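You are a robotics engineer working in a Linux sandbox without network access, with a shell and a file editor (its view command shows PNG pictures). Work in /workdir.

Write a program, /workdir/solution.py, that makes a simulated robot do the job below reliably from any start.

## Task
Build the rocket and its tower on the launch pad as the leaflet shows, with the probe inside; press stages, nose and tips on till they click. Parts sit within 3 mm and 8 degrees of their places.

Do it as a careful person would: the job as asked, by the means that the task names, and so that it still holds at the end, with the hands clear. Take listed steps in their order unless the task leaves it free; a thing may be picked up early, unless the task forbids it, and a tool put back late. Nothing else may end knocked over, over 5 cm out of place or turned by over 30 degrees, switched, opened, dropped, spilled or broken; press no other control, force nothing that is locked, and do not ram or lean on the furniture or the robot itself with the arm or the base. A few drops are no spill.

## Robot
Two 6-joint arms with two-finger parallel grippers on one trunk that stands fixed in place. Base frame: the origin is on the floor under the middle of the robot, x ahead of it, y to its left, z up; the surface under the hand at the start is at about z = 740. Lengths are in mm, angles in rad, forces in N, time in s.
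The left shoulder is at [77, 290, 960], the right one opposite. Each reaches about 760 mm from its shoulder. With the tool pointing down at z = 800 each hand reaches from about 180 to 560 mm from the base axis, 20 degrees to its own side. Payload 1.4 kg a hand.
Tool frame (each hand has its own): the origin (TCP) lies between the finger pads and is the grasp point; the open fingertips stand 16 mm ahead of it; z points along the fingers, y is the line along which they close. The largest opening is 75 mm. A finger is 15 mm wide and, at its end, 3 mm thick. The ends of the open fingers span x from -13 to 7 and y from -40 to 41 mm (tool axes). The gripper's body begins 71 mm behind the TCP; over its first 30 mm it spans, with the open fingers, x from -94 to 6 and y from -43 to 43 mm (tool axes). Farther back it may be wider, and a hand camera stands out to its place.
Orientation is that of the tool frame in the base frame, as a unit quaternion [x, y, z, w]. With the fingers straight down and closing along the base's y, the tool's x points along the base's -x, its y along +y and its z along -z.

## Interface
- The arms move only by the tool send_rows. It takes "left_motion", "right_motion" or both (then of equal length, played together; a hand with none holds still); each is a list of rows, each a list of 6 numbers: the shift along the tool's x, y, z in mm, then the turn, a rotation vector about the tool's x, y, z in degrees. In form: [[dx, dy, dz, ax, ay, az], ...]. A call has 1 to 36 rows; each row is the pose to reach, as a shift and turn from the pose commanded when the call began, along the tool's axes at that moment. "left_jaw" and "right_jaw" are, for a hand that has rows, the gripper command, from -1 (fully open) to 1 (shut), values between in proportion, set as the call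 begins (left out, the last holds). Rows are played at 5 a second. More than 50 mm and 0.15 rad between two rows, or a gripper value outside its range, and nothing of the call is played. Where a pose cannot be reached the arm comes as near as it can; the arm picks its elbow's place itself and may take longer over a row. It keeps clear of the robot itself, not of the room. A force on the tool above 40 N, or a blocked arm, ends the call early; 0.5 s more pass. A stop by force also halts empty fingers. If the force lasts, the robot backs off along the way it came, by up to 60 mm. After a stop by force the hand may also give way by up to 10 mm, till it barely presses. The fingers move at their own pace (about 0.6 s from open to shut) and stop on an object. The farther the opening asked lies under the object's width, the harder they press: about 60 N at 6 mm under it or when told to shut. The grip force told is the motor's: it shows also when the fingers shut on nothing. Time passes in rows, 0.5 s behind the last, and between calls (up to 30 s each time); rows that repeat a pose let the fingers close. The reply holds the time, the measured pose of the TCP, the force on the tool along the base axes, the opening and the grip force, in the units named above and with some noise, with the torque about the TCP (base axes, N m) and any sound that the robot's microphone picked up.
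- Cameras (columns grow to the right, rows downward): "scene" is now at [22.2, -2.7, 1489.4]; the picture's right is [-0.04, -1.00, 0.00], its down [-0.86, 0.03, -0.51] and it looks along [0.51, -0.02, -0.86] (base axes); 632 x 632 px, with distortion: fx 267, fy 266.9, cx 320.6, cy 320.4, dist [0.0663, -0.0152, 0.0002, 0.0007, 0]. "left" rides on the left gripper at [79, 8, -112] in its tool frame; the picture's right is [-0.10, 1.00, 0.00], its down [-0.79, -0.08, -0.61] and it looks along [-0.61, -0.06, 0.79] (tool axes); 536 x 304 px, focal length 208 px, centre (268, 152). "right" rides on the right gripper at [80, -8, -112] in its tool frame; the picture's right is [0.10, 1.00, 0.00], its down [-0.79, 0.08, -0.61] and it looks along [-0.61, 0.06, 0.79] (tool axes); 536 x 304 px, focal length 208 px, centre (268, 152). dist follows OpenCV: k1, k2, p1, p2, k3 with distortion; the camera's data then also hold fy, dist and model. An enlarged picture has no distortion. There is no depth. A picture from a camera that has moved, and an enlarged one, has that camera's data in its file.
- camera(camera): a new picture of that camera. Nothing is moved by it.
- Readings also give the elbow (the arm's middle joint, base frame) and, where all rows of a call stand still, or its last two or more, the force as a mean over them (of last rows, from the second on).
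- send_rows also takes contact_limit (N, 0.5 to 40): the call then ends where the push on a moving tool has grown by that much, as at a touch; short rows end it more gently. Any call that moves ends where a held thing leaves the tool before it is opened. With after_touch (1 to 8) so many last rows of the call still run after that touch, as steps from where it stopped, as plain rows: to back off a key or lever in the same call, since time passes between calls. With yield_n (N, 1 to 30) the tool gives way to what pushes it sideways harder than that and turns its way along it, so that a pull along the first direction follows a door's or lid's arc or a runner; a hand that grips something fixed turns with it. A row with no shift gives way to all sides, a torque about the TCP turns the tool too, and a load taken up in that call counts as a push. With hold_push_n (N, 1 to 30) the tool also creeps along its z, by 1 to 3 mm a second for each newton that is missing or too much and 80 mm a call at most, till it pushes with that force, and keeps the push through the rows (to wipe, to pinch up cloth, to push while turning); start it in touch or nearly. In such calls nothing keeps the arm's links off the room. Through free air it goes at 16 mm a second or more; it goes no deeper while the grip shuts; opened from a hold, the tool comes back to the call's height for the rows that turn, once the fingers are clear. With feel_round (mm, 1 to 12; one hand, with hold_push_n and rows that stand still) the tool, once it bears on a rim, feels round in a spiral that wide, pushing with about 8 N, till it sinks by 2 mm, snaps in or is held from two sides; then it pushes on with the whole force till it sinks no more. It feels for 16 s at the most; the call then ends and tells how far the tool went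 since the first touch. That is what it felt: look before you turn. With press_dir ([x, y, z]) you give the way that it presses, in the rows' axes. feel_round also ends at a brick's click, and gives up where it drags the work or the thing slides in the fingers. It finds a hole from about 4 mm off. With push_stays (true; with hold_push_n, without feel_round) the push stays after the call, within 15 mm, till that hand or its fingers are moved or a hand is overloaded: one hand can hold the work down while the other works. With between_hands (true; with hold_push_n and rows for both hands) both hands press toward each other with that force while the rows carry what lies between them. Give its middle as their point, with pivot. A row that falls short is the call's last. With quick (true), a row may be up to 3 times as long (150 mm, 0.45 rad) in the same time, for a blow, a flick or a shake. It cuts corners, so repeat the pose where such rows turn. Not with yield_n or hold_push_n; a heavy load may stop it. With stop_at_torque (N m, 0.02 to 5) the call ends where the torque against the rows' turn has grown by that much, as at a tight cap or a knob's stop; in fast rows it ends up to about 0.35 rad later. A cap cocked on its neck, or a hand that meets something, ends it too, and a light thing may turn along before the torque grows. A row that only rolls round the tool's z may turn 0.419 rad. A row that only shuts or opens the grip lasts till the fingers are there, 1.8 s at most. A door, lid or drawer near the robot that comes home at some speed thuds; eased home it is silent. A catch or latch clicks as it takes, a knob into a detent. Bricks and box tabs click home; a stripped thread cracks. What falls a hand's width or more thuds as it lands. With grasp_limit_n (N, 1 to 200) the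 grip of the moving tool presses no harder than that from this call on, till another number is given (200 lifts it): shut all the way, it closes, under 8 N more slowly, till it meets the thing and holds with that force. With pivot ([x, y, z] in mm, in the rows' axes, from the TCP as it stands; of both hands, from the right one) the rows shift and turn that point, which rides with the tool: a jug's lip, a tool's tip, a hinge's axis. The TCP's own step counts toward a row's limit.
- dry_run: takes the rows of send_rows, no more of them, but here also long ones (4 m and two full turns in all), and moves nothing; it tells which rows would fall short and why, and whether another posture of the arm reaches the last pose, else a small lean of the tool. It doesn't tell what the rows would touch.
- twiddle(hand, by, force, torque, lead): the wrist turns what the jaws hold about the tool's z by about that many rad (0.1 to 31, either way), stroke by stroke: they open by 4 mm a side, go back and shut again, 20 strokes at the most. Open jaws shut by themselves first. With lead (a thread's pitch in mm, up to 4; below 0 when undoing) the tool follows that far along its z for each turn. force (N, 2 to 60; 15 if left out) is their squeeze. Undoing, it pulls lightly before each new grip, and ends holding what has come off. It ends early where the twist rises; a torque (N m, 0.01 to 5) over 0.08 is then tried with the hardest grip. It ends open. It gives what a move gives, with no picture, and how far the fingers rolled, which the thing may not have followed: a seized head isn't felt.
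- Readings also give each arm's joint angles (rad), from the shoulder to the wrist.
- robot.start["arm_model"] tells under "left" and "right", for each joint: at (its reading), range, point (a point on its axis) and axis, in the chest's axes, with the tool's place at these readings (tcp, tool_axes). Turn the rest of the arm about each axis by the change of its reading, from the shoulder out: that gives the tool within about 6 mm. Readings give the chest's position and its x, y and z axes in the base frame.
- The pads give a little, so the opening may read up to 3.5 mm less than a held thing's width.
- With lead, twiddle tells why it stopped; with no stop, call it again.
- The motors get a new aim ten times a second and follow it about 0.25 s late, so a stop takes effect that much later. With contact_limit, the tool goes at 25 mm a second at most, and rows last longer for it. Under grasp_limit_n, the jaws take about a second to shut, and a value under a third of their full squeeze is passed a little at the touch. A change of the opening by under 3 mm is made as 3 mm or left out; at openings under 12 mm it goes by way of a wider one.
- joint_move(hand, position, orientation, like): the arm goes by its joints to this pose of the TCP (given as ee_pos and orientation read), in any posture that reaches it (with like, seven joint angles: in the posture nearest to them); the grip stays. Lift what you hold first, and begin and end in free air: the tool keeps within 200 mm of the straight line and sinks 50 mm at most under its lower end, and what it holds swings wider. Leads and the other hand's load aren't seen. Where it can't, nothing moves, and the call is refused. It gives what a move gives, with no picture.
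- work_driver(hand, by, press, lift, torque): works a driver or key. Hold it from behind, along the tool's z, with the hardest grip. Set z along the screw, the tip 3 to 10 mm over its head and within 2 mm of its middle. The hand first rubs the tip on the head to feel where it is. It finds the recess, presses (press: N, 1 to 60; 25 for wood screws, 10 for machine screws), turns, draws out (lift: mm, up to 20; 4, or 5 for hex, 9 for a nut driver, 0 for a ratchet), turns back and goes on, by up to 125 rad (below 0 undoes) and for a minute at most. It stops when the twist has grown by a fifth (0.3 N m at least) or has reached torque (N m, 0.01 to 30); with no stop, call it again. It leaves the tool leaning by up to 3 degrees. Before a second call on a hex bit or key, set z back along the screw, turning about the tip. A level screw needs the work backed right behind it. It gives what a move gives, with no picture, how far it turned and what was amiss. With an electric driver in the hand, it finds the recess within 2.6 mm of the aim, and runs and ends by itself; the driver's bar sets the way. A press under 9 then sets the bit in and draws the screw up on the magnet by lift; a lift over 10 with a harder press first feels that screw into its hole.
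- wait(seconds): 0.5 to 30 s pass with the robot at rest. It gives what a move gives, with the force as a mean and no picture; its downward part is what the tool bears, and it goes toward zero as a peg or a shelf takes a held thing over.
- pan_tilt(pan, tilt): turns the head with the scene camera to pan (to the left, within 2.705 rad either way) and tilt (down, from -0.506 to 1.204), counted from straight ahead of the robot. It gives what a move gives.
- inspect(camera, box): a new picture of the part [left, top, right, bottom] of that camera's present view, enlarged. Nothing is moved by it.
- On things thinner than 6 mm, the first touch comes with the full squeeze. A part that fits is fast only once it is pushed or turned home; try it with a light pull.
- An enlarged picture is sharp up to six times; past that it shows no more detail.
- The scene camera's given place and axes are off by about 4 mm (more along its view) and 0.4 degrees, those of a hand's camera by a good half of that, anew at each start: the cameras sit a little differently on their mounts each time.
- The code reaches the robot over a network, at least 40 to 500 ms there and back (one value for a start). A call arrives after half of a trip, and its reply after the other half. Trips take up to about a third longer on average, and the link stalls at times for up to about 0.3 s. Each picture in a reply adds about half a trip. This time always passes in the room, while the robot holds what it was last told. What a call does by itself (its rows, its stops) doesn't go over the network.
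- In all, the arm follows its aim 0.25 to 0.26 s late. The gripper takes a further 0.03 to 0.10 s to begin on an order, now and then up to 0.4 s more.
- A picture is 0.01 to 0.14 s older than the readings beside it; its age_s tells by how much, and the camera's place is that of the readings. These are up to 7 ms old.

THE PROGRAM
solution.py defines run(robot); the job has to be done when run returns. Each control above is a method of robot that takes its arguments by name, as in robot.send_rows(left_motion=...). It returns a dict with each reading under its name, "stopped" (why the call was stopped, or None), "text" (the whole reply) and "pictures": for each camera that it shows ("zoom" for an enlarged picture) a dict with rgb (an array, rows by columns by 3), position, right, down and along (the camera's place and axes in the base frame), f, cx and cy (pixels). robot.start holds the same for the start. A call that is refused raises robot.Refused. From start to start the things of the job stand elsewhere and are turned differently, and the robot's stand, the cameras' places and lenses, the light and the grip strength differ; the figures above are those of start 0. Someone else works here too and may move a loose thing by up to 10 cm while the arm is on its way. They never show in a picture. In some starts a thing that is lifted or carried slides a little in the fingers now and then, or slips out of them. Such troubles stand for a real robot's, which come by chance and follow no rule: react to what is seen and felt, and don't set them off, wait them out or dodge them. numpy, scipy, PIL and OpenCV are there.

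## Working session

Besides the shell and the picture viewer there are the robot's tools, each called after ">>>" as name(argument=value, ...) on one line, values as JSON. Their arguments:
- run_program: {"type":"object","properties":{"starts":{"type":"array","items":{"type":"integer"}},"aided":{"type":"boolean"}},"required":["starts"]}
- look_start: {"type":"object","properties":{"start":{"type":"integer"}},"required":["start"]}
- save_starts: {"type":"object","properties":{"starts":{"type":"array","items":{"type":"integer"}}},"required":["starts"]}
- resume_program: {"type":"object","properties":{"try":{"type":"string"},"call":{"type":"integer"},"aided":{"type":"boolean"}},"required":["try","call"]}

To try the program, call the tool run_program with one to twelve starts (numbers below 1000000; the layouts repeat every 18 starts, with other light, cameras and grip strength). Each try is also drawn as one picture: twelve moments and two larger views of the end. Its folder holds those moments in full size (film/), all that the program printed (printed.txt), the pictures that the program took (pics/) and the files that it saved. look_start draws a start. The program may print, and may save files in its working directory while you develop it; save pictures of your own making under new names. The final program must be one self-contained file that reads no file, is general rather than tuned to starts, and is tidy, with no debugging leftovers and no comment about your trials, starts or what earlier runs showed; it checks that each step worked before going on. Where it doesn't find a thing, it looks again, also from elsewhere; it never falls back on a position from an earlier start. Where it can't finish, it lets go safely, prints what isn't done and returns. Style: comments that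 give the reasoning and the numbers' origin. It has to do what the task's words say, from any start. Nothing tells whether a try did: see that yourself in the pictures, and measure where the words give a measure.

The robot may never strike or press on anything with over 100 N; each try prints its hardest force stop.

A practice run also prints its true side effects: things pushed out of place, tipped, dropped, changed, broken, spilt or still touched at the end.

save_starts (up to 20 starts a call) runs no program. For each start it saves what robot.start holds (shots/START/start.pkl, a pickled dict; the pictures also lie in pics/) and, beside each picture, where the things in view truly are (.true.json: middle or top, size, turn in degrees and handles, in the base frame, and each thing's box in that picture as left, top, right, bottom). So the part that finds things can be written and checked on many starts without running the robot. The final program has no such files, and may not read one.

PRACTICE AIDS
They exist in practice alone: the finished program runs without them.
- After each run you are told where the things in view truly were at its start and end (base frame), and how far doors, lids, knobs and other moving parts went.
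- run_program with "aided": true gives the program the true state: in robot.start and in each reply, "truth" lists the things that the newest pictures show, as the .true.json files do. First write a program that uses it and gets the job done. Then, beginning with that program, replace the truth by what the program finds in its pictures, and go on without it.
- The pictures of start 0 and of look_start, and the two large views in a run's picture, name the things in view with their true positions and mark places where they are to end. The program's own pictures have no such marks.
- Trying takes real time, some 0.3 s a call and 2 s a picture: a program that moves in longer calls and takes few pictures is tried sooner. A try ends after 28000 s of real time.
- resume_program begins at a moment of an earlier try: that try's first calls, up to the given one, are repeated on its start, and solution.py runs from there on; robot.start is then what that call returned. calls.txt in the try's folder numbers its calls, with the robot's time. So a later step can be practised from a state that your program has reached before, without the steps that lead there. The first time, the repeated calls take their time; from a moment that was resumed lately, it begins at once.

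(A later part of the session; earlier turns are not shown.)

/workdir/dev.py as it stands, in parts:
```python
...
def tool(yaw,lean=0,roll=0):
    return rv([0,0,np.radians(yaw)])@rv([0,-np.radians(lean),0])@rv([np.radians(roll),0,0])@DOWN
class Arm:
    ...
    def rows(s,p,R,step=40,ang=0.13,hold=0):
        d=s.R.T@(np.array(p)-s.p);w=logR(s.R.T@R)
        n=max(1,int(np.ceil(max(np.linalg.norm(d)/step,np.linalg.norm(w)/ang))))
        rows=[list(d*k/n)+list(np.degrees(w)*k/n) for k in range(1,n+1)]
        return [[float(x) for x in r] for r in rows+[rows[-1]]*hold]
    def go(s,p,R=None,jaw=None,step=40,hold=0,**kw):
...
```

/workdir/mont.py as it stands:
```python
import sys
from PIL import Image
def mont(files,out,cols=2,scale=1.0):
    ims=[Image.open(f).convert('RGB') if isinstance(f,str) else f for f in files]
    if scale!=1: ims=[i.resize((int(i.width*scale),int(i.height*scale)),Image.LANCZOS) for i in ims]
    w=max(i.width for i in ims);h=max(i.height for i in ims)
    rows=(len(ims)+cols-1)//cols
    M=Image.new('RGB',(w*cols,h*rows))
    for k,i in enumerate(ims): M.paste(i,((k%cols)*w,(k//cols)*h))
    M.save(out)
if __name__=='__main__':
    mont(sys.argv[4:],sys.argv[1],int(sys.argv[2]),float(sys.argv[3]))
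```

```bash
cd /workdir; d=$(ls -d runs/* | tail -1); ls $d; cat $d/printed.txt
```

```text
calls.txt
film
film.png
pics
printed.txt
solution.py
/workdir/runs/003_start0 2 True
left t 2.4 real 1.2 cmd [ 250.  450. 1000.] err [-4.2 -3.4 -0.9] [0.69 0.57 1.95] F [-1.8, -1.2, -2.1] w 75.1 None q [-0.564, 0.007, 0.0, 1.744, 1.391, 1.585, -0.529]
right t 3.4 real 0.5 cmd [ 300. -200. 1000.] err [-0.4  4.1  0.4] [-0.46  1.15 -1.37] F [2.7, 0.3, 1.0] w 75.1 None q [0.349, 0.133, 0.0, 1.606, 1.422, 1.571, 0.374]
right t 4.1 real 0.4 cmd [ 301. -200. 1000.] err [ 0.4  2.7 -0.6] [-0.34  0.69 -0.23] F [2.2, 1.3, 1.1] w 75.1 None q [0.346, 0.133, 0.0, 1.609, 1.414, 1.571, 0.351]
right t 4.9 real 0.4 cmd [ 302. -200. 1000.] err [-0.6  2.6 -0.6] [-0.34  0.69 -0.23] F [0.9, 1.0, 1.1] w 75.1 None q [0.346, 0.133, 0.0, 1.609, 1.414, 1.571, 0.349]
right t 5.7 real 0.4 cmd [ 303. -200. 1000.] err [-1.6  2.6 -0.6] [-0.34  0.69 -0.23] F [0.9, 0.0, 0.9] w 75.1 None q [0.346, 0.133, 0.0, 1.609, 1.414, 1.571, 0.349]
right t 6.5 real 1.1 cmd [ 305. -200. 1000.] err [-3.5  2.5 -0.6] [-0.34  0.69 -0.11] F [-0.5, 0.9, 0.1] w 75.1 None q [0.346, 0.133, 0.0, 1.609, 1.414, 1.573, 0.347]
right t 7.2 real 0.4 cmd [ 304. -200. 1000.] err [-2.5  2.4 -0.6] [-0.34  0.69 -0.11] F [0.4, 0.9, 0.0] w 75.1 None q [0.346, 0.133, 0.0, 1.609, 1.414, 1.573, 0.347]
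right t 8.0 real 0.4 cmd [ 303. -200. 1000.] err [-1.5  2.1 -0.7] [-0.34  0.69 -0.11] F [0.4, 0.9, 0.2] w 75.1 None q [0.344, 0.133, 0.0, 1.609, 1.414, 1.573, 0.346]
right t 8.8 real 0.4 cmd [ 301. -200. 1000.] err [ 0.4  2.  -0.7] [-0.34  0.69 -0.11] F [3.6, 2.0, 0.1] w 75.1 None q [0.344, 0.133, 0.0, 1.609, 1.414, 1.573, 0.346]
right t 9.6 real 0.4 cmd [ 299. -200. 1000.] err [ 1.3  1.6 -0.9] [-0.23  0.8  -0.11] F [2.2, 1.4, 1.8] w 75.1 None q [0.344, 0.129, 0.0, 1.614, 1.414, 1.573, 0.346]
right t 10.3 real 0.6 cmd [ 297. -200. 1000.] err [ 1.3  1.3 -0.8] [-0.34  0.69 -0.11] F [1.9, 0.8, 2.5] w 75.1 None q [0.346, 0.12, 0.0, 1.625, 1.41, 1.573, 0.346]
right t 11.1 real 0.4 cmd [ 297. -200. 1002.] err [ 1.   1.4 -2.8] [-0.34  0.8   0.  ] F [1.8, 0.4, 0.9] w 75.1 None q [0.346, 0.119, 0.0, 1.625, 1.41, 1.571, 0.346]
right t 11.9 real 0.9 cmd [ 297. -200. 1004.] err [ 0.8  1.6 -4.8] [-0.34  0.8   0.  ] F [1.5, -0.1, -0.2] w 75.1 None q [0.346, 0.119, 0.0, 1.625, 1.412, 1.571, 0.346]
right t 12.7 real 0.4 cmd [ 297. -200. 1006.] err [ 0.2  1.1 -6.7] [-0.34  1.03  0.  ] F [-0.5, 0.1, -2.0] w 75.1 None q [0.346, 0.119, 0.0, 1.625, 1.415, 1.573, 0.346]
right t 13.4 real 0.4 cmd [ 297. -200. 1008.] err [-1.3  0.8 -8. ] [-0.46  1.26  0.  ] F [-0.4, -1.1, -2.0] w 75.1 None q [0.346, 0.119, 0.0, 1.623, 1.422, 1.573, 0.346]
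right t 14.2 real 0.4 cmd [ 297. -200. 1006.] err [-1.1  0.8 -5.9] [-0.46  1.26  0.  ] F [0.3, 0.0, -1.9] w 75.1 None q [0.346, 0.119, 0.0, 1.623, 1.422, 1.573, 0.346]
right t 15.0 real 0.4 cmd [ 297. -200. 1004.] err [-0.9  0.8 -3.9] [-0.46  1.26  0.  ] F [0.9, 0.3, 0.3] w 75.1 None q [0.346, 0.119, 0.0, 1.623, 1.421, 1.573, 0.346]
right t 15.8 real 0.4 cmd [ 297. -200. 1002.] err [-0.5  0.7 -2. ] [-0.46  1.15 -0.11] F [2.3, 0.5, 0.7] w 75.1 None q [0.346, 0.119, 0.0, 1.623, 1.421, 1.573, 0.346]
right t 16.5 real 0.4 cmd [ 297. -200. 1000.] err [ 0.5  1.  -0.4] [-0.46  0.8  -0.11] F [2.5, 1.0, 1.5] w 75.1 None q [0.344, 0.119, 0.0, 1.623, 1.414, 1.573, 0.346]
right t 17.3 real 0.8 cmd [ 297. -198. 1000.] err [ 0.6 -0.4 -1.2] [-0.34  0.8   0.  ] F [1.9, 0.9, 0.2] w 75.1 None q [0.347, 0.119, 0.0, 1.628, 1.41, 1.573, 0.346]
right t 18.1 real 0.4 cmd [ 297. -196. 1000.] err [ 0.3 -1.9 -1.2] [-0.34  0.8   0.11] F [2.3, 0.1, -0.5] w 75.1 None q [0.349, 0.119, 0.0, 1.628, 1.41, 1.571, 0.347]
right t 19.0 real 0.5 cmd [ 297. -194. 1000.] err [-0.1 -2.7 -1.3] [-0.34  0.8   0.11] F [1.7, -0.5, -0.1] w 75.1 None q [0.353, 0.119, 0.0, 1.628, 1.41, 1.571, 0.353]
right t 19.8 real 0.4 cmd [ 297. -196. 1000.] err [ 0.  -0.7 -1.4] [-0.34  0.8   0.  ] F [1.7, -0.1, 0.2] w 75.1 None q [0.353, 0.119, 0.0, 1.628, 1.41, 1.573, 0.353]
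right t 20.6 real 0.4 cmd [ 297. -198. 1000.] err [ 0.3  0.8 -1.6] [-0.34  0.8  -0.11] F [1.4, 0.5, 1.2] w 75.1 None q [0.351, 0.119, 0.0, 1.628, 1.41, 1.573, 0.353]
right t 21.3 real 0.4 cmd [ 297. -200. 1000.] err [ 0.6  2.3 -1.6] [-0.34  0.69 -0.23] F [2.7, 1.0, 1.5] w 75.1 None q [0.349, 0.119, 0.0, 1.628, 1.408, 1.573, 0.351]
clock: 23.9
left_ee_pos: [246.7, 451.0, 1000.5]
left_orientation: [0.0, 1.0, 0.007, -0.001]
left_contact_force: [-2.4, -1.8, -1.1]
left_mean force: [-1.91, -1.61, -1.43]
left_moment: [0.03, 0.0, 0.03]
left_gripper_width: 75.1
left_finger_force: 0.1
left_joint angles: [-0.572, 0.01, 0.0, 1.733, 1.391, 1.585, -0.571]
left_elbow: [78.9, 312.1, 1223.9]
right_ee_pos: [297.3, -197.8, 998.5]
right_orientation: [0.002, 1.0, -0.003, -0.006]
right_contact_force: [2.9, 1.1, 1.6]
right_mean force: [2.6, 1.17, 1.47]
right_moment: [-0.01, 0.04, -0.02]
right_gripper_width: 75.1
right_finger_force: 0.1
right_joint angles: [0.347, 0.119, 0.0, 1.628, 1.408, 1.573, 0.351]
right_elbow: [107.9, -283.0, 1222.0]
chest position: [-0.0, -0.2, 959.8]
chest axes: [[1.0, 0.0, 0.0], [0.0, 1.0, 0.0], [0.0, 0.0, 1.0]]
head pan, tilt: [-0.038, 1.033]
right t 25.7 real 1.3 cmd [450. -60. 900.] err [6.4 3.3 2.8] [ 1.26 -2.29  0.57] F [-3.0, -1.3, -2.1] w 75.1 None q [0.504, 1.012, 0.0, 0.62, 1.463, 1.571, 0.496]
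Traceback (most recent call last):
  File "solution.py", line 48, in run
    shot('right');shot('scene',[270,230,390,350])
    ~~~~^^^^^^^^^
  File "solution.py", line 36, in shot
    print('pic',c,r['clock'],'real %.1f'%(time.time()-t),list(r.keys())[:6],len(r.keys()))
                  ~^^^^^^^^^
KeyError: 'clock'
```

```bash
cd /workdir; cat > body.py <<'EOF'
def run(robot):
    L=Arm(robot,'left');R=Arm(robot,'right')
    log=[]
    def shot(c,box=None):
        t=time.time()
        r=robot.camera(camera=c) if box is None else robot.inspect(camera=c,box=box)
        print('pic',c,'real %.1f'%(time.time()-t),list(r.keys()),r['text'])
        log.append(r)
        return r
    L.go([250,450,1000],tool(0))
    for p,y,l in [([450,-60,900],0,0),([480,-60,880],0,20),([480,-60,860],30,30),([480,-60,860],60,30),([480,-60,860],90,20),([480,-60,860],120,0),([480,-100,860],60,0),([480,-100,880],-20,30)]:
        r=R.go(p,tool(y,l),hold=2)
        if 'short' in r['text']: print(r['text'])
        shot('right');shot('scene',[250,200,410,360])
    print(r['text'])
    shot('right',[180,40,360,142])
    print(robot.dry_run(right_motion=R.rows([720,-44,800],tool(20,0),step=1000,ang=5))['text'])
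    print(robot.dry_run(right_motion=R.rows([720,-44,800],tool(20,50),step=1000,ang=5))['text'])
    pickle.dump(log,open('log.pkl','wb'))
EOF
cat dev.py body.py > solution.py
```

```text
(no output)
```

>>> run_program(starts=[0], aided=true)

```text
start 0: the program ran to its end; ended at 22 s after 28 calls; force stops 0; side effects: none; picture: runs/004_start0/film.png
truly, at the start (base frame, mm): rocket tail middle [321.0, 264.0, 774.0], turned -50.0 degrees; rocket fin middle [381.0, 17.0, 766.0], turned -15.0 degrees; rocket fin middle [372.0, -18.0, 766.0], turned -15.0 degrees; rocket fin middle [363.0, -53.0, 766.0], turned -15.0 degrees; rocket fin middle [354.0, -88.0, 766.0], turned -15.0 degrees; space probe middle [571.0, 192.0, 755.0], turned 36.0 degrees; side booster middle [638.0, -51.0, 777.0], turned 109.0 degrees; side booster middle [394.0, -323.0, 777.0], turned -126.0 degrees; side booster middle [360.0, -242.0, 777.0], turned 161.0 degrees; side booster middle [346.0, -148.0, 777.0], turned -145.0 degrees; launch tower middle [558.0, 149.0, 817.0], turned -85.0 degrees; tower arm middle [683.0, 4.0, 746.0], turned 11.0 degrees; lower tank middle [483.0, 416.0, 767.0], turned 57.0 degrees; tapered collar middle [440.0, 100.0, 755.0], turned -103.0 degrees; upper tank middle [342.0, 87.0, 759.0], turned -152.0 degrees; nose cone middle [682.0, 130.0, 758.0], turned -60.0 degrees
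truly, at the end (base frame, mm): rocket tail middle [321.0, 264.0, 774.0], turned -50.0 degrees; rocket fin middle [381.0, 17.0, 766.0], turned -15.0 degrees; rocket fin middle [372.0, -18.0, 766.0], turned -15.0 degrees; rocket fin middle [363.0, -53.0, 766.0], turned -15.0 degrees; rocket fin middle [354.0, -88.0, 766.0], turned -15.0 degrees; space probe middle [571.0, 192.0, 755.0], turned 36.0 degrees; side booster middle [638.0, -51.0, 777.0], turned 109.0 degrees; side booster middle [394.0, -323.0, 777.0], turned -126.0 degrees; side booster middle [360.0, -242.0, 777.0], turned 161.0 degrees; side booster middle [346.0, -148.0, 777.0], turned -145.0 degrees; launch tower middle [558.0, 149.0, 817.0], turned -85.0 degrees; tower arm middle [683.0, 4.0, 746.0], turned 11.0 degrees; lower tank middle [483.0, 416.0, 767.0], turned 57.0 degrees; tapered collar middle [440.0, 100.0, 755.0], turned -103.0 degrees; upper tank middle [342.0, 87.0, 759.0], turned -152.0 degrees; nose cone middle [682.0, 130.0, 758.0], turned -60.0 degrees
265, 1.557, -1.475]
pic right real 0.4 ['stopped', 'text', 'taken', 'truth', 'pictures'] taken
pic scene real 0.8 ['stopped', 'text', '3.98 times; it has an f, cx and cy of its own', 'truth', 'pictures'] 3.98 times; it has an f, cx and cy of its own
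right t 18.0 real 1.4 cmd [ 480. -100.  860.] err [-1.6  2.1  6.3] [ 0.71 -0.78  1.02] F [-5.8, -3.3, -1.5] w 75.1 None q [0.499, 1.021, 0.0, 0.752, 1.351, 1.566, -0.565]
pic right real 0.9 ['stopped', 'text', 'taken', 'truth', 'pictures'] taken
pic scene real 0.7 ['stopped', 'text', '3.98 times; it has an f, cx and cy of its own', 'truth', 'pictures'] 3.98 times; it has an f, cx and cy of its own
right t 21.8 real 1.6 cmd [ 480. -100.  880.] err [-1.4 -1.4 -9.4] [-0.43  1.78  0.5 ] F [4.3, 1.8, 0.3] w 75.1 None q [0.513, 0.611, 0.0, 1.477, 0.726, 1.951, 0.787]
pic right real 0.5 ['stopped', 'text', 'taken', 'truth', 'pictures'] taken
pic scene real 0.8 ['stopped', 'text', '3.98 times; it has an f, cx and cy of its own', 'truth', 'pictures'] 3.98 times; it has an f, cx and cy of its own
clock: 21.8
left_ee_pos: [246.8, 450.6, 1000.4]
left_orientation: [-0.001, 1.0, 0.006, -0.001]
left_contact_force: [-1.2, -2.0, -1.4]
left_mean force: [-1.67, -1.81, -1.02]
left_moment: [0.06, 0.01, 0.0]
left_gripper_width: 75.1
left_finger_force: 0.0
left_joint angles: [-0.572, 0.01, 0.0, 1.735, 1.391, 1.581, -0.569]
left_elbow: [78.9, 312.1, 1223.9]
right_ee_pos: [478.6, -101.4, 870.6]
right_orientation: [0.162, 0.956, -0.05, 0.241]
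right_contact_force: [4.3, 1.8, 0.3]
right_mean force: [3.94, 2.39, -0.08]
right_moment: [0.02, 0.07, 0.05]
right_gripper_width: 75.1
right_finger_force: 0.0
right_joint angles: [0.513, 0.611, 0.0, 1.477, 0.726, 1.951, 0.787]
right_elbow: [208.9, -216.1, 1176.1]
right joints allow a turn about the tool's z of: [1.222, -2.967]
chest position: [-0.0, -0.2, 959.8]
chest axes: [[1.0, 0.0, 0.0], [0.0, 1.0, 0.0], [0.0, 0.0, 1.0]]
head pan, tilt: [-0.038, 1.033]
pic right real 0.3 ['stopped', 'text', '2.98 times; it has an f, cx and cy of its own', 'truth', 'pictures'] 2.98 times; it has an f, cx and cy of its own
right hand would fall short: row 1 (row 1: the arm can't take that pose from this posture; short by 171.0 mm and 0.576 rad; no clear posture reaches the last pose from here)
right hand would fall short: row 1 (row 1: the arm is stretched; short by 25.0 mm and 0.07 rad; no clear posture reaches the last pose from here; it does with the tool turned by [0.175, -0.489, 0.0] rad about the base axes)
```

```bash
cd /workdir; d=$(ls -d runs/* | tail -1); ls $d/pics | grep png | tr '\n' ' '; head -30 $d/printed.txt;  python3 mont.py tmp/a.png 3 1.2 $d/pics/*_right.png;  python3 mont.py tmp/b.png 3 1 $d/pics/*_zoom.png
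```

```text
000_left.png 000_right.png 000_scene.png 003_right.png 004_zoom.png 007_right.png 008_zoom.png 010_right.png 011_zoom.png 013_right.png 014_zoom.png 017_right.png 018_zoom.png 020_right.png 021_zoom.png 024_right.png 025_zoom.png 027_right.png 028_zoom.png 029_zoom.png left t 2.4 real 1.1 cmd [ 250.  450. 1000.] err [-4.2 -3.5 -0.9] [0.69 0.57 1.83] F [-1.8, -1.2, -2.1] w 75.1 None q [-0.564, 0.007, 0.0, 1.744, 1.391, 1.585, -0.531]
right t 4.6 real 1.0 cmd [450. -60. 900.] err [0.3 1.3 4.7] [ 0.57 -0.8   0.34] F [-6.7, -3.0, -0.8] w 75.1 None q [0.506, 1.018, 0.0, 0.606, 1.499, 1.567, 0.501]
pic right real 0.4 ['stopped', 'text', 'taken', 'truth', 'pictures'] taken
pic scene real 0.7 ['stopped', 'text', '3.98 times; it has an f, cx and cy of its own', 'truth', 'pictures'] 3.98 times; it has an f, cx and cy of its own
right t 6.3 real 0.7 cmd [480. -60. 880.] err [-1.  -2.2 -9.9] [-0.58  1.81  0.01] F [5.0, 3.2, -0.2] w 75.1 None q [0.529, 0.773, 0.0, 1.182, 0.916, 1.737, 0.506]
pic right real 0.8 ['stopped', 'text', 'taken', 'truth', 'pictures'] taken
pic scene real 0.8 ['stopped', 'text', '3.98 times; it has an f, cx and cy of its own', 'truth', 'pictures'] 3.98 times; it has an f, cx and cy of its own
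right t 8.5 real 0.9 cmd [480. -60. 860.] err [-1.8  0.1 -9.3] [-1.04  1.22 -0.54] F [4.3, 2.2, -0.7] w 75.1 None q [0.524, 0.614, 0.0, 1.574, 0.457, 1.581, 0.007]
pic right real 0.5 ['stopped', 'text', 'taken', 'truth', 'pictures'] taken
pic scene real 0.6 ['stopped', 'text', '3.98 times; it has an f, cx and cy of its own', 'truth', 'pictures'] 3.98 times; it has an f, cx and cy of its own
right t 10.7 real 0.9 cmd [480. -60. 860.] err [-3.2  0.8 -1. ] [-0.3  -0.07 -0.51] F [-2.8, -1.4, -0.2] w 75.1 None q [0.475, 0.616, 0.0, 1.532, 0.541, 1.304, -0.503]
pic right real 0.4 ['stopped', 'text', 'taken', 'truth', 'pictures'] taken
pic scene real 0.6 ['stopped', 'text', '3.98 times; it has an f, cx and cy of its own', 'truth', 'pictures'] 3.98 times; it has an f, cx and cy of its own
right t 12.8 real 1.0 cmd [480. -60. 860.] err [ 0.3 -3.3  4.3] [ 0.04 -0.76 -1.29] F [-4.7, -2.3, -0.6] w 75.1 None q [0.487, 0.798, 0.0, 1.154, 1.002, 1.272, -1.035]
pic right real 0.6 ['stopped', 'text', 'taken', 'truth', 'pictures'] taken
pic scene real 0.6 ['stopped', 'text', '3.98 times; it has an f, cx and cy of its own', 'truth', 'pictures'] 3.98 times; it has an f, cx and cy of its own
right t 15.0 real 0.9 cmd [480. -60. 860.] err [-1.  -0.8  5. ] [ 1.12 -0.12 -0.93] F [-5.3, -4.2, -1.0] w 75.1 None q [0.604, 0.922, 0.0, 0.942, 1.265, 1.557, -1.475]
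pic right real 0.4 ['stopped', 'text', 'taken', 'truth', 'pictures'] taken
pic scene real 0.8 ['stopped', 'text', '3.98 times; it has an f, cx and cy of its own', 'truth', 'pictures'] 3.98 times; it has an f, cx and cy of its own
right t 18.0 real 1.4 cmd [ 480. -100.  860.] err [-1.6  2.1  6.3] [ 0.71 -0.78  1.02] F [-5.8, -3.3, -1.5] w 75.1 None q [0.499, 1.021, 0.0, 0.752, 1.351, 1.566, -0.565]
pic right real 0.9 ['stopped', 'text', 'taken', 'truth', 'pictures'] taken
pic scene real 0.7 ['stopped', 'text', '3.98 times; it has an f, cx and cy of its own', 'truth', 'pictures'] 3.98 times; it has an f, cx and cy of its own
right t 21.8 real 1.6 cmd [ 480. -100.  880.] err [-1.4 -1.4 -9.4] [-0.43  1.78  0.5 ] F [4.3, 1.8, 0.3] w 75.1 None q [0.513, 0.611, 0.0, 1.477, 0.726, 1.951, 0.787]
pic right real 0.5 ['stopped', 'text', 'taken', 'truth', 'pictures'] taken
pic scene real 0.8 ['stopped', 'text', '3.98 times; it has an f, cx and cy of its own', 'truth', 'pictures'] 3.98 times; it has an f, cx and cy of its own
clock: 21.8
left_ee_pos: [246.8, 450.6, 1000.4]
left_orientation: [-0.001, 1.0, 0.006, -0.001]
left_contact_force: [-1.2, -2.0, -1.4]
left_mean force: [-1.67, -1.81, -1.02]
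```

View /workdir/tmp/a.png

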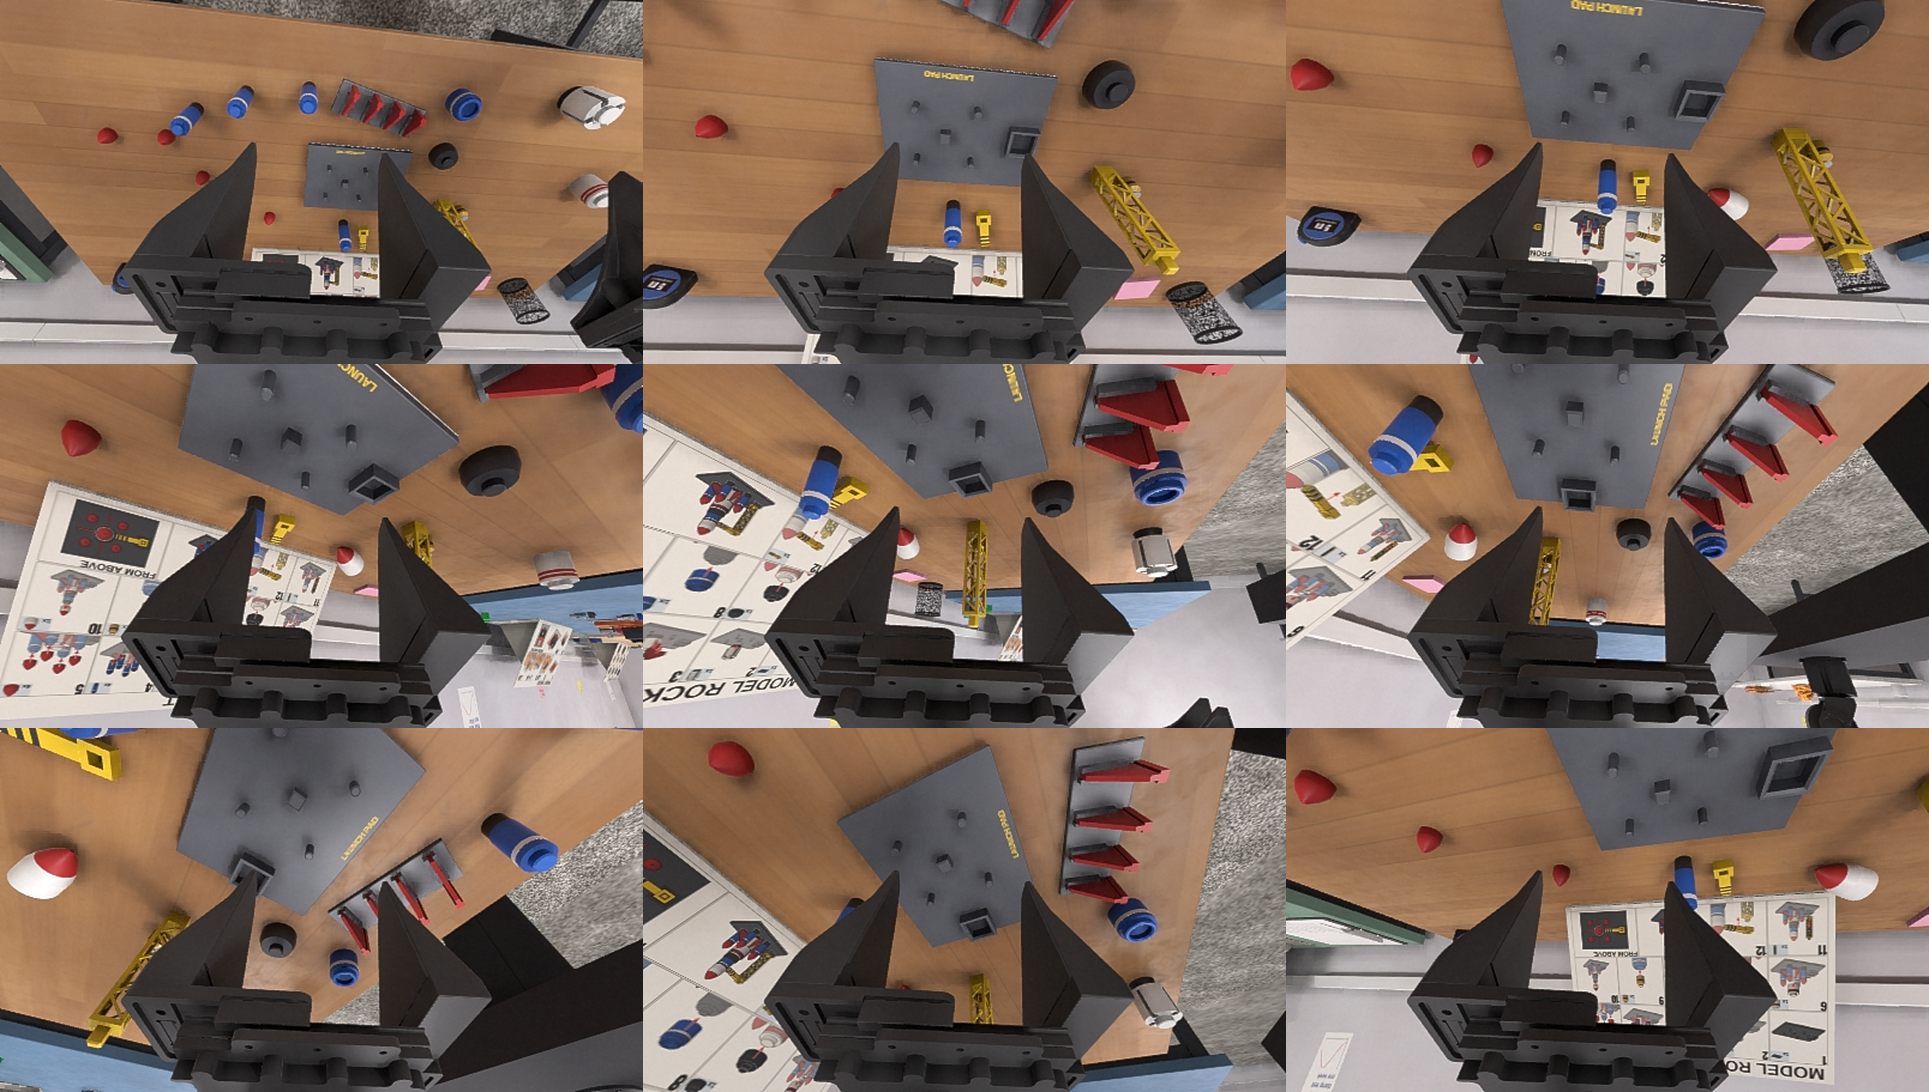

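View /workdir/tmp/b.png

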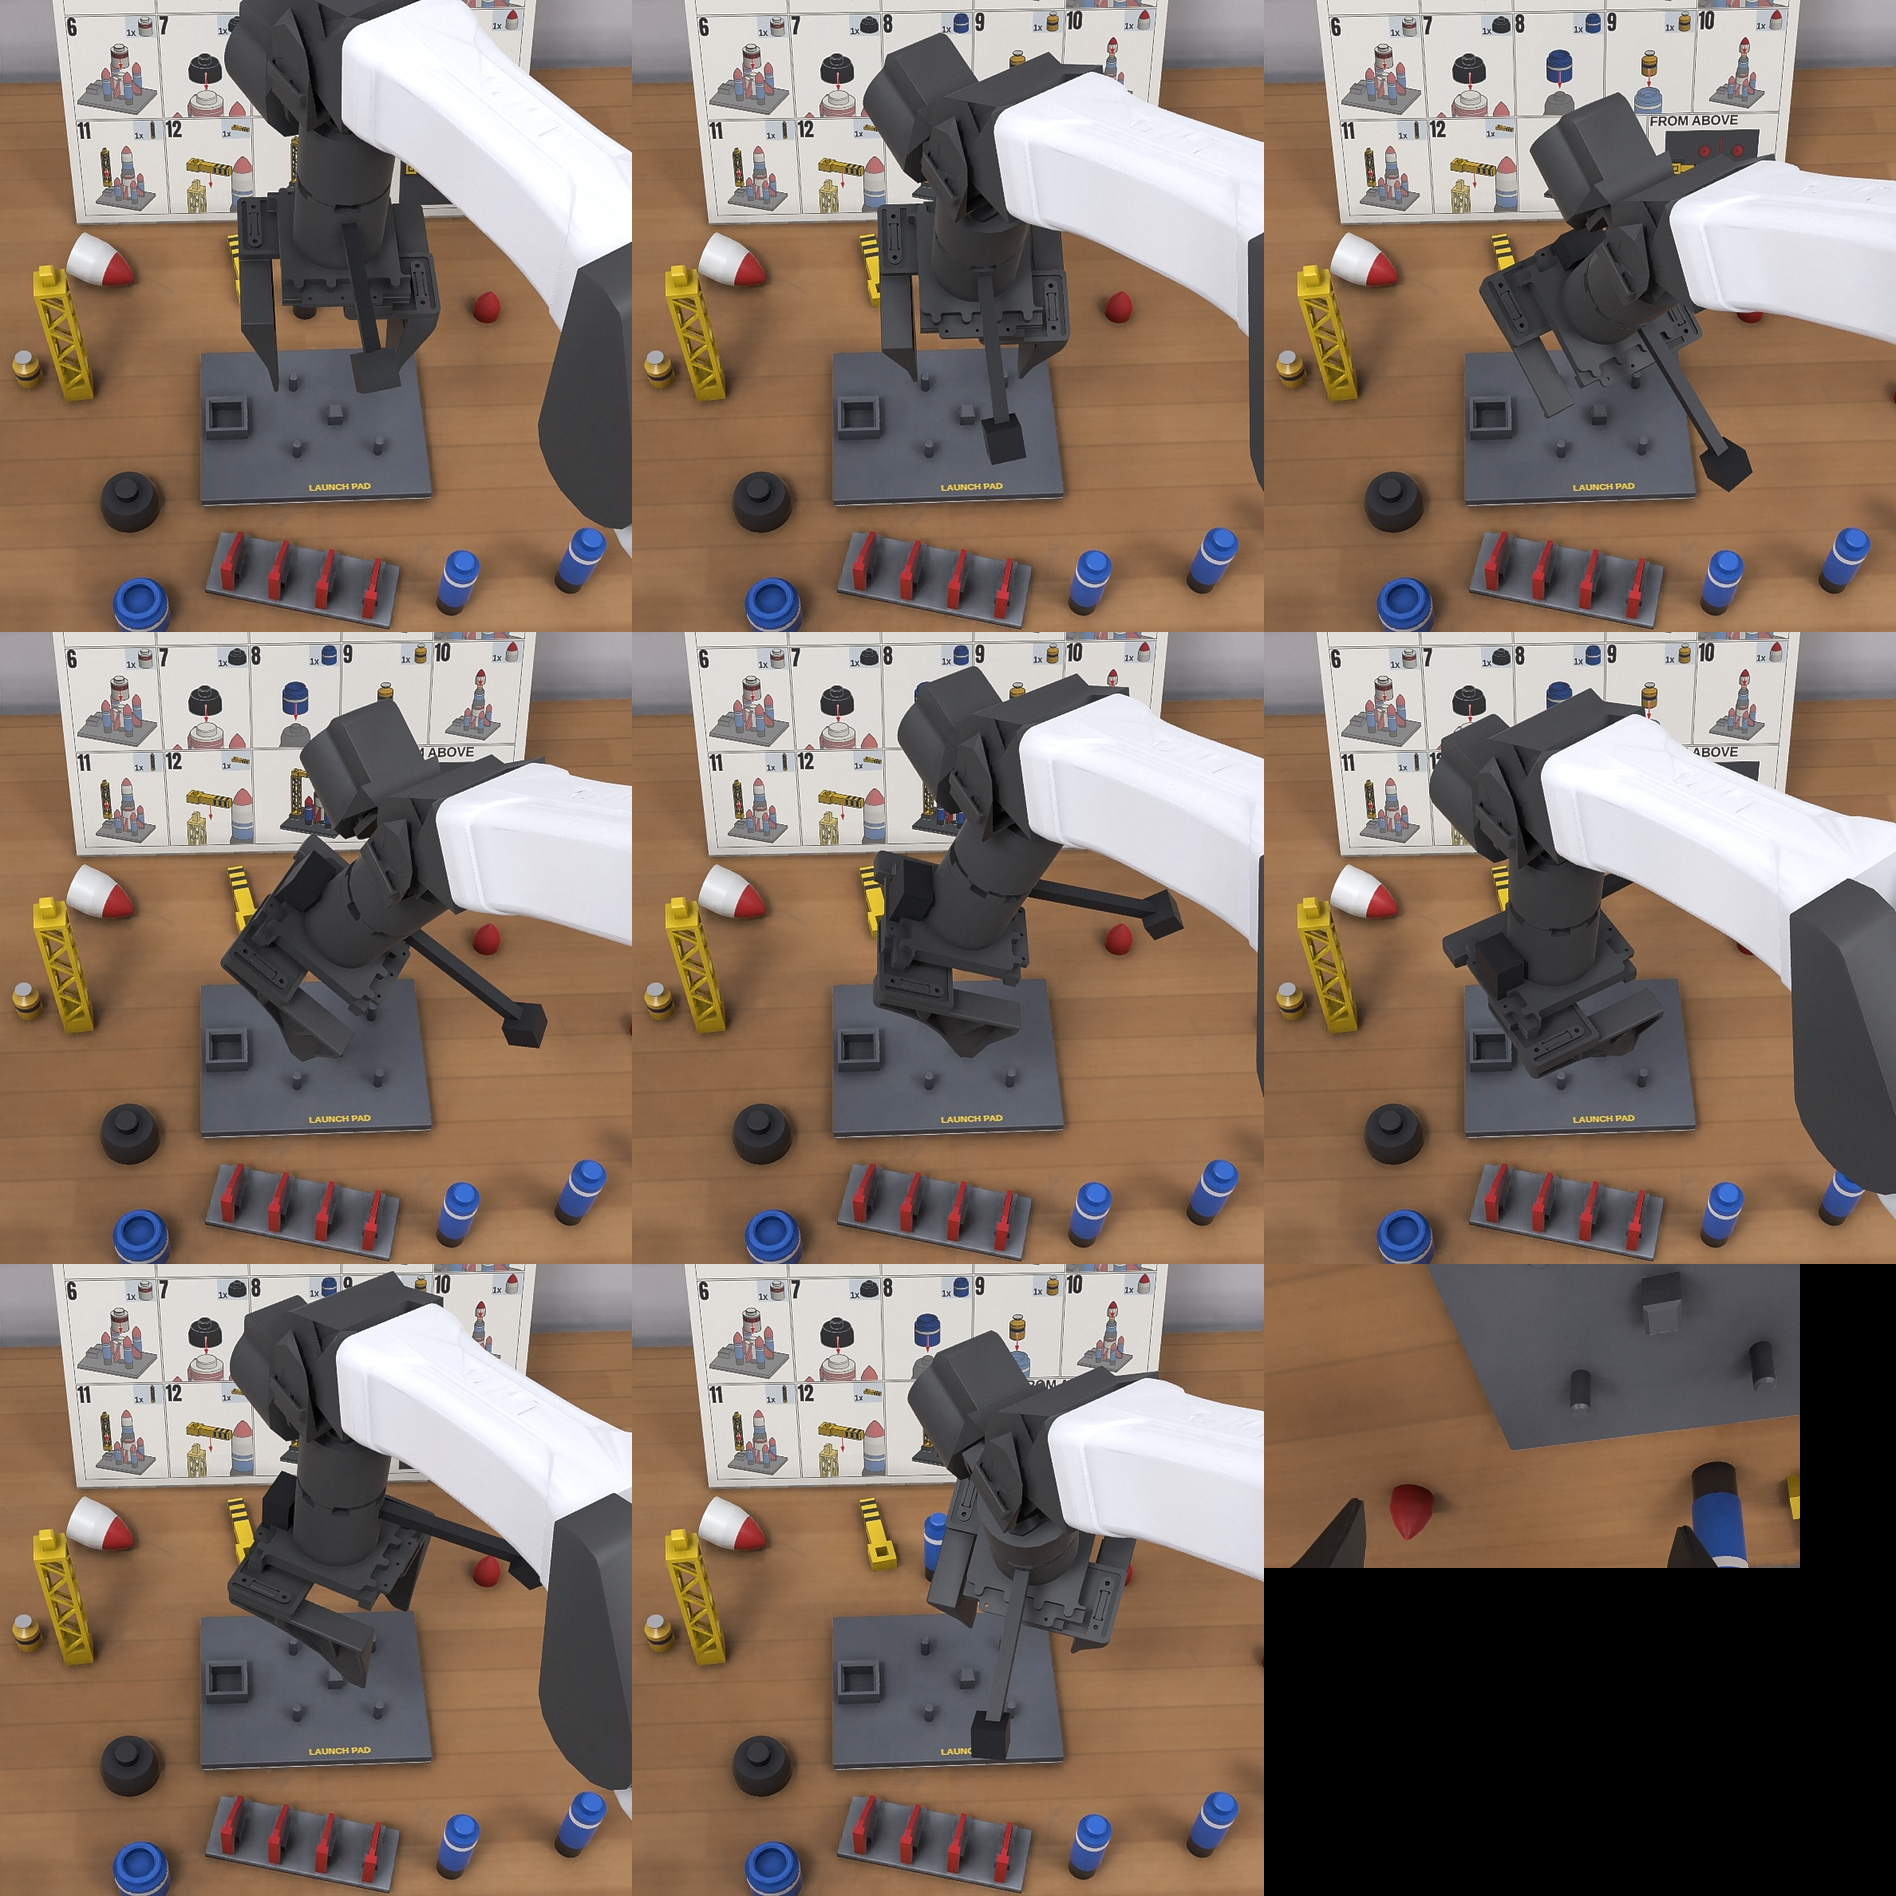

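```bash
cd /workdir; cat > kin.py <<'EOF'
import numpy as np
from scipy.spatial.transform import Rotation as Rot
def rv(v): return Rot.from_rotvec(v).as_matrix()
def logR(R): return Rot.from_matrix(R).as_rotvec()
def Rx(a): c,s=np.cos(a),np.sin(a); return np.array([[1,0,0],[0,c,-s],[0,s,c]])
def Ry(a): c,s=np.cos(a),np.sin(a); return np.array([[c,0,s],[0,1,0],[-s,0,c]])
def Rz(a): c,s=np.cos(a),np.sin(a); return np.array([[c,-s,0],[s,c,0],[0,0,1]])
DOWN=np.diag([-1.,1,-1])
SIDE={'left':1,'right':-1}
def tool(yaw,lean=0,roll=0):
    return Rz(np.radians(yaw))@Ry(-np.radians(lean))@Rx(np.radians(roll))@DOWN
def unify(q,side):
    return np.array([-side*q[0],q[1],q[3]-np.pi/2,q[4]-np.pi/2,side*(q[5]-np.pi/2),side*q[6]])
LO=np.array([-2.5,-1.536,-1.536,-3.107,-1.536,-2.059]);HI=np.array([2.5,2.059,1.483,-0.035,1.536,2.059])
def fk(u,side,full=False):
    p=np.array([60.,300*side,960]);R=Rz(u[0]);P=[p];A=[R[:,2]]
    p=p+R@[20,0,0];P.append(p);A.append(R[:,1]);R=R@Ry(u[1])
    p=p+R@[0,0,264];P.append(p);A.append(R[:,1]);R=R@Ry(u[2])
    p=p+R@[245,0,60];P.append(p);A.append(R[:,1]);R=R@Ry(u[3])
    p=p+R@[0,0,-74];P.append(p);A.append(R[:,0]);R=R@Rx(u[4])
    P.append(p);A.append(R[:,2]);R=R@Rz(u[5])
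    p=p+R@[-44,0,-166.3]
    if full: return p,R@DOWN,np.array(P),np.array(A)
    return p,R@DOWN
def jac(u,side):
    p,R,P,A=fk(u,side,True)
    return np.vstack([np.cross(A,p-P).T,A.T])
def ik(p,R,side):
    R6=R@DOWN
    w=np.array(p)-R6@[-44,0,-166.3]-[60,300*side,960]
    az=np.arctan2(w[1],w[0]);M=Rz(-az)@R6
    u5=-np.arcsin(np.clip(M[1,2],-1,1));phi=np.arctan2(M[0,2],M[2,2]);u6=np.arctan2(M[1,0],M[1,1])
    x=np.hypot(w[0],w[1])-20+74*np.sin(phi);z=w[2]+74*np.cos(phi)
    l2=np.hypot(245,60);c=(x*x+z*z-264**2-l2**2)/(2*264*l2)
    if abs(c)>1: return None
    b=np.arccos(c)
    u2=np.arctan2(x,z)-np.arctan2(l2*np.sin(b),264+l2*np.cos(b));u3=b-np.arctan2(245,60)
    return np.array([az,u2,u3,phi-u2-u3,u5,u6])
EOF
cat > dev.py <<'EOF'
import sys; sys.path.insert(0,'/workdir')
import numpy as np, time, pickle, os
from kin import *
np.set_printoptions(precision=2,suppress=True,linewidth=170)
class Arm:
    def __init__(s,robot,name):
        s.robot=robot;s.name=name;s.r=robot.start;s.side=SIDE[name];s.log=[]
        s.p,s.R=s.read(robot.start)
    def read(s,r): return np.array(r[s.name+'_ee_pos']),Rot.from_quat(r[s.name+'_orientation']).as_matrix()
    def u(s): return unify(s.r[s.name+'_joint angles'],s.side)
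    def torows(s,poses): return [[float(x) for x in list(s.R.T@(p-s.p))+list(np.degrees(logR(s.R.T@R)))] for p,R in poses]
    def line(s,p,R,step=40,ang=0.13):
        d=np.array(p)-s.p;w=logR(s.R.T@R)
        n=max(1,int(np.ceil(max(np.linalg.norm(d)/step,np.linalg.norm(w)/ang))))
        return [(s.p+d*k/n,s.R@rv(w*k/n)) for k in range(1,n+1)]
    def jline(s,u1):
        u0=ik(s.p,s.R,s.side)
        for n in range(1,37):
            ps=[fk(u0+(u1-u0)*k/n,s.side) for k in range(n+1)]
            if all(np.linalg.norm(a[0]-b[0])<45 and np.linalg.norm(logR(a[1].T@b[1]))<0.14 for a,b in zip(ps,ps[1:])): break
        return ps[1:]
    def play(s,poses,jaw=None,quiet=False,**kw):
        a={s.name+'_motion':s.torows(poses)}
        if jaw is not None: a[s.name+'_jaw']=jaw
        r=s.robot.send_rows(**a,**kw); s.r=r
        s.p,s.R=poses[-1]
        pm,Rm=s.read(r)
        s.log.append((poses,{k:v for k,v in r.items() if k not in('pictures','truth')}))
        if not quiet: print(s.name,'t',r['clock'],'cmd',s.p,'err',pm-s.p,np.degrees(logR(Rm@s.R.T)),'F',r[s.name+'_contact_force'],'w',r[s.name+'_gripper_width'],r[s.name+'_finger_force'],r['stopped'],[l for l in r['text'].split('\n') if not l.startswith(('left','right','chest','head','clock'))])
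        return r
    def go(s,p,R=None,jaw=None,step=40,hold=0,**kw):
        if R is None: R=s.R
        ps=s.line(p,R,step)
        return s.play(ps+[ps[-1]]*hold,jaw,**kw)
    def goj(s,u,hold=0,**kw):
        ps=s.jline(np.array(u))
        return s.play(ps+[ps[-1]]*hold,**kw)
def proj(c,P):
    d=np.atleast_2d(P)-c['position'];x=d@c['right']/(d@c['along']);y=d@c['down']/(d@c['along'])
    if 'dist' in c:
        k1,k2,p1,p2,k3=c['dist'];r2=x*x+y*y;g=1+k1*r2+k2*r2*r2+k3*r2**3
        x,y=x*g+2*p1*x*y+p2*(r2+2*x*x),y*g+p1*(r2+2*y*y)+2*p2*x*y
    return np.stack([c['cx']+c['f']*x,c['cy']+c.get('fy',c['f'])*y],-1)
EOF
cat > body.py <<'EOF'
from dev import *
def run(robot):
    L=Arm(robot,'left');R=Arm(robot,'right')
    for A in (L,R):
        A.goj([A.side*1.2,-0.15,0.1,-0.15,0,0])
    c=robot.camera(camera='scene')['pictures']['scene']
    corners=proj(c,[[x,y,z] for x in(170,780) for y in(-560,560) for z in (740,800)])
    lo=np.maximum(corners.min(0),0);hi=np.minimum(corners.max(0),631)
    print(lo,hi)
    S=130
    nx=int(np.ceil((hi[0]-lo[0]-15)/(S-15)));ny=int(np.ceil((hi[1]-lo[1]-15)/(S-15)))
    for y in np.linspace(lo[1],hi[1]-S,ny):
        for x in np.linspace(lo[0],hi[0]-S,nx):
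            r=robot.inspect(camera='scene',box=[int(x),int(y),int(x)+S,int(y)+S])
    pickle.dump(r['truth'],open('truth.pkl','wb'))
EOF
cp body.py solution.py; python3 -c "
from kin import *
import pickle
for s in range(3):
  e=pickle.load(open(f'shots/{s}/start.pkl','rb'))
  for h in SIDE:
    u=unify(e[h+'_joint angles'],SIDE[h]);p,R=fk(u,SIDE[h]);print(p-e[h+'_ee_pos'],logR(R@Rot.from_quat(e[h+'_orientation']).as_matrix().T),abs(ik(p,R,SIDE[h])-u).max())
print(fk([1.2,-0.15,0.1,-0.15,0,0],1))
"
```

```text
[ 0.07691021 -0.34374327 -0.33997619] [ 0.00056311  0.00080966 -0.00097749] 1.1102230246251565e-15
[-0.12518683  0.10113746 -0.14403823] [-1.43261588e-03  1.54216888e-03  8.22764388e-06] 4.718447854656915e-16
[-0.08726709  0.16747253 -0.28425677] [ 0.0015586   0.00112029 -0.00199814] 1.1102230246251565e-15
[-0.15462391  0.4027393   0.10064671] [ 1.94893770e-03 -1.11161639e-03  2.20917411e-05] 8.881784197001252e-16
[-0.20430542  0.12045669 -0.15973188] [ 0.00160114  0.001345   -0.00103112] 2.498001805406602e-16
[-0.02289714  0.45481594  0.03364995] [0.00013758 0.00064548 0.0020342 ] 8.881784197001252e-16
(array([ 142.20473652,  511.4430464 , 1048.95402746]), array([[-0.35513472, -0.93203909,  0.07198937],
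       [-0.91346036,  0.36235775,  0.18516758],
       [-0.19866933,  0.        , -0.98006658]]))
```

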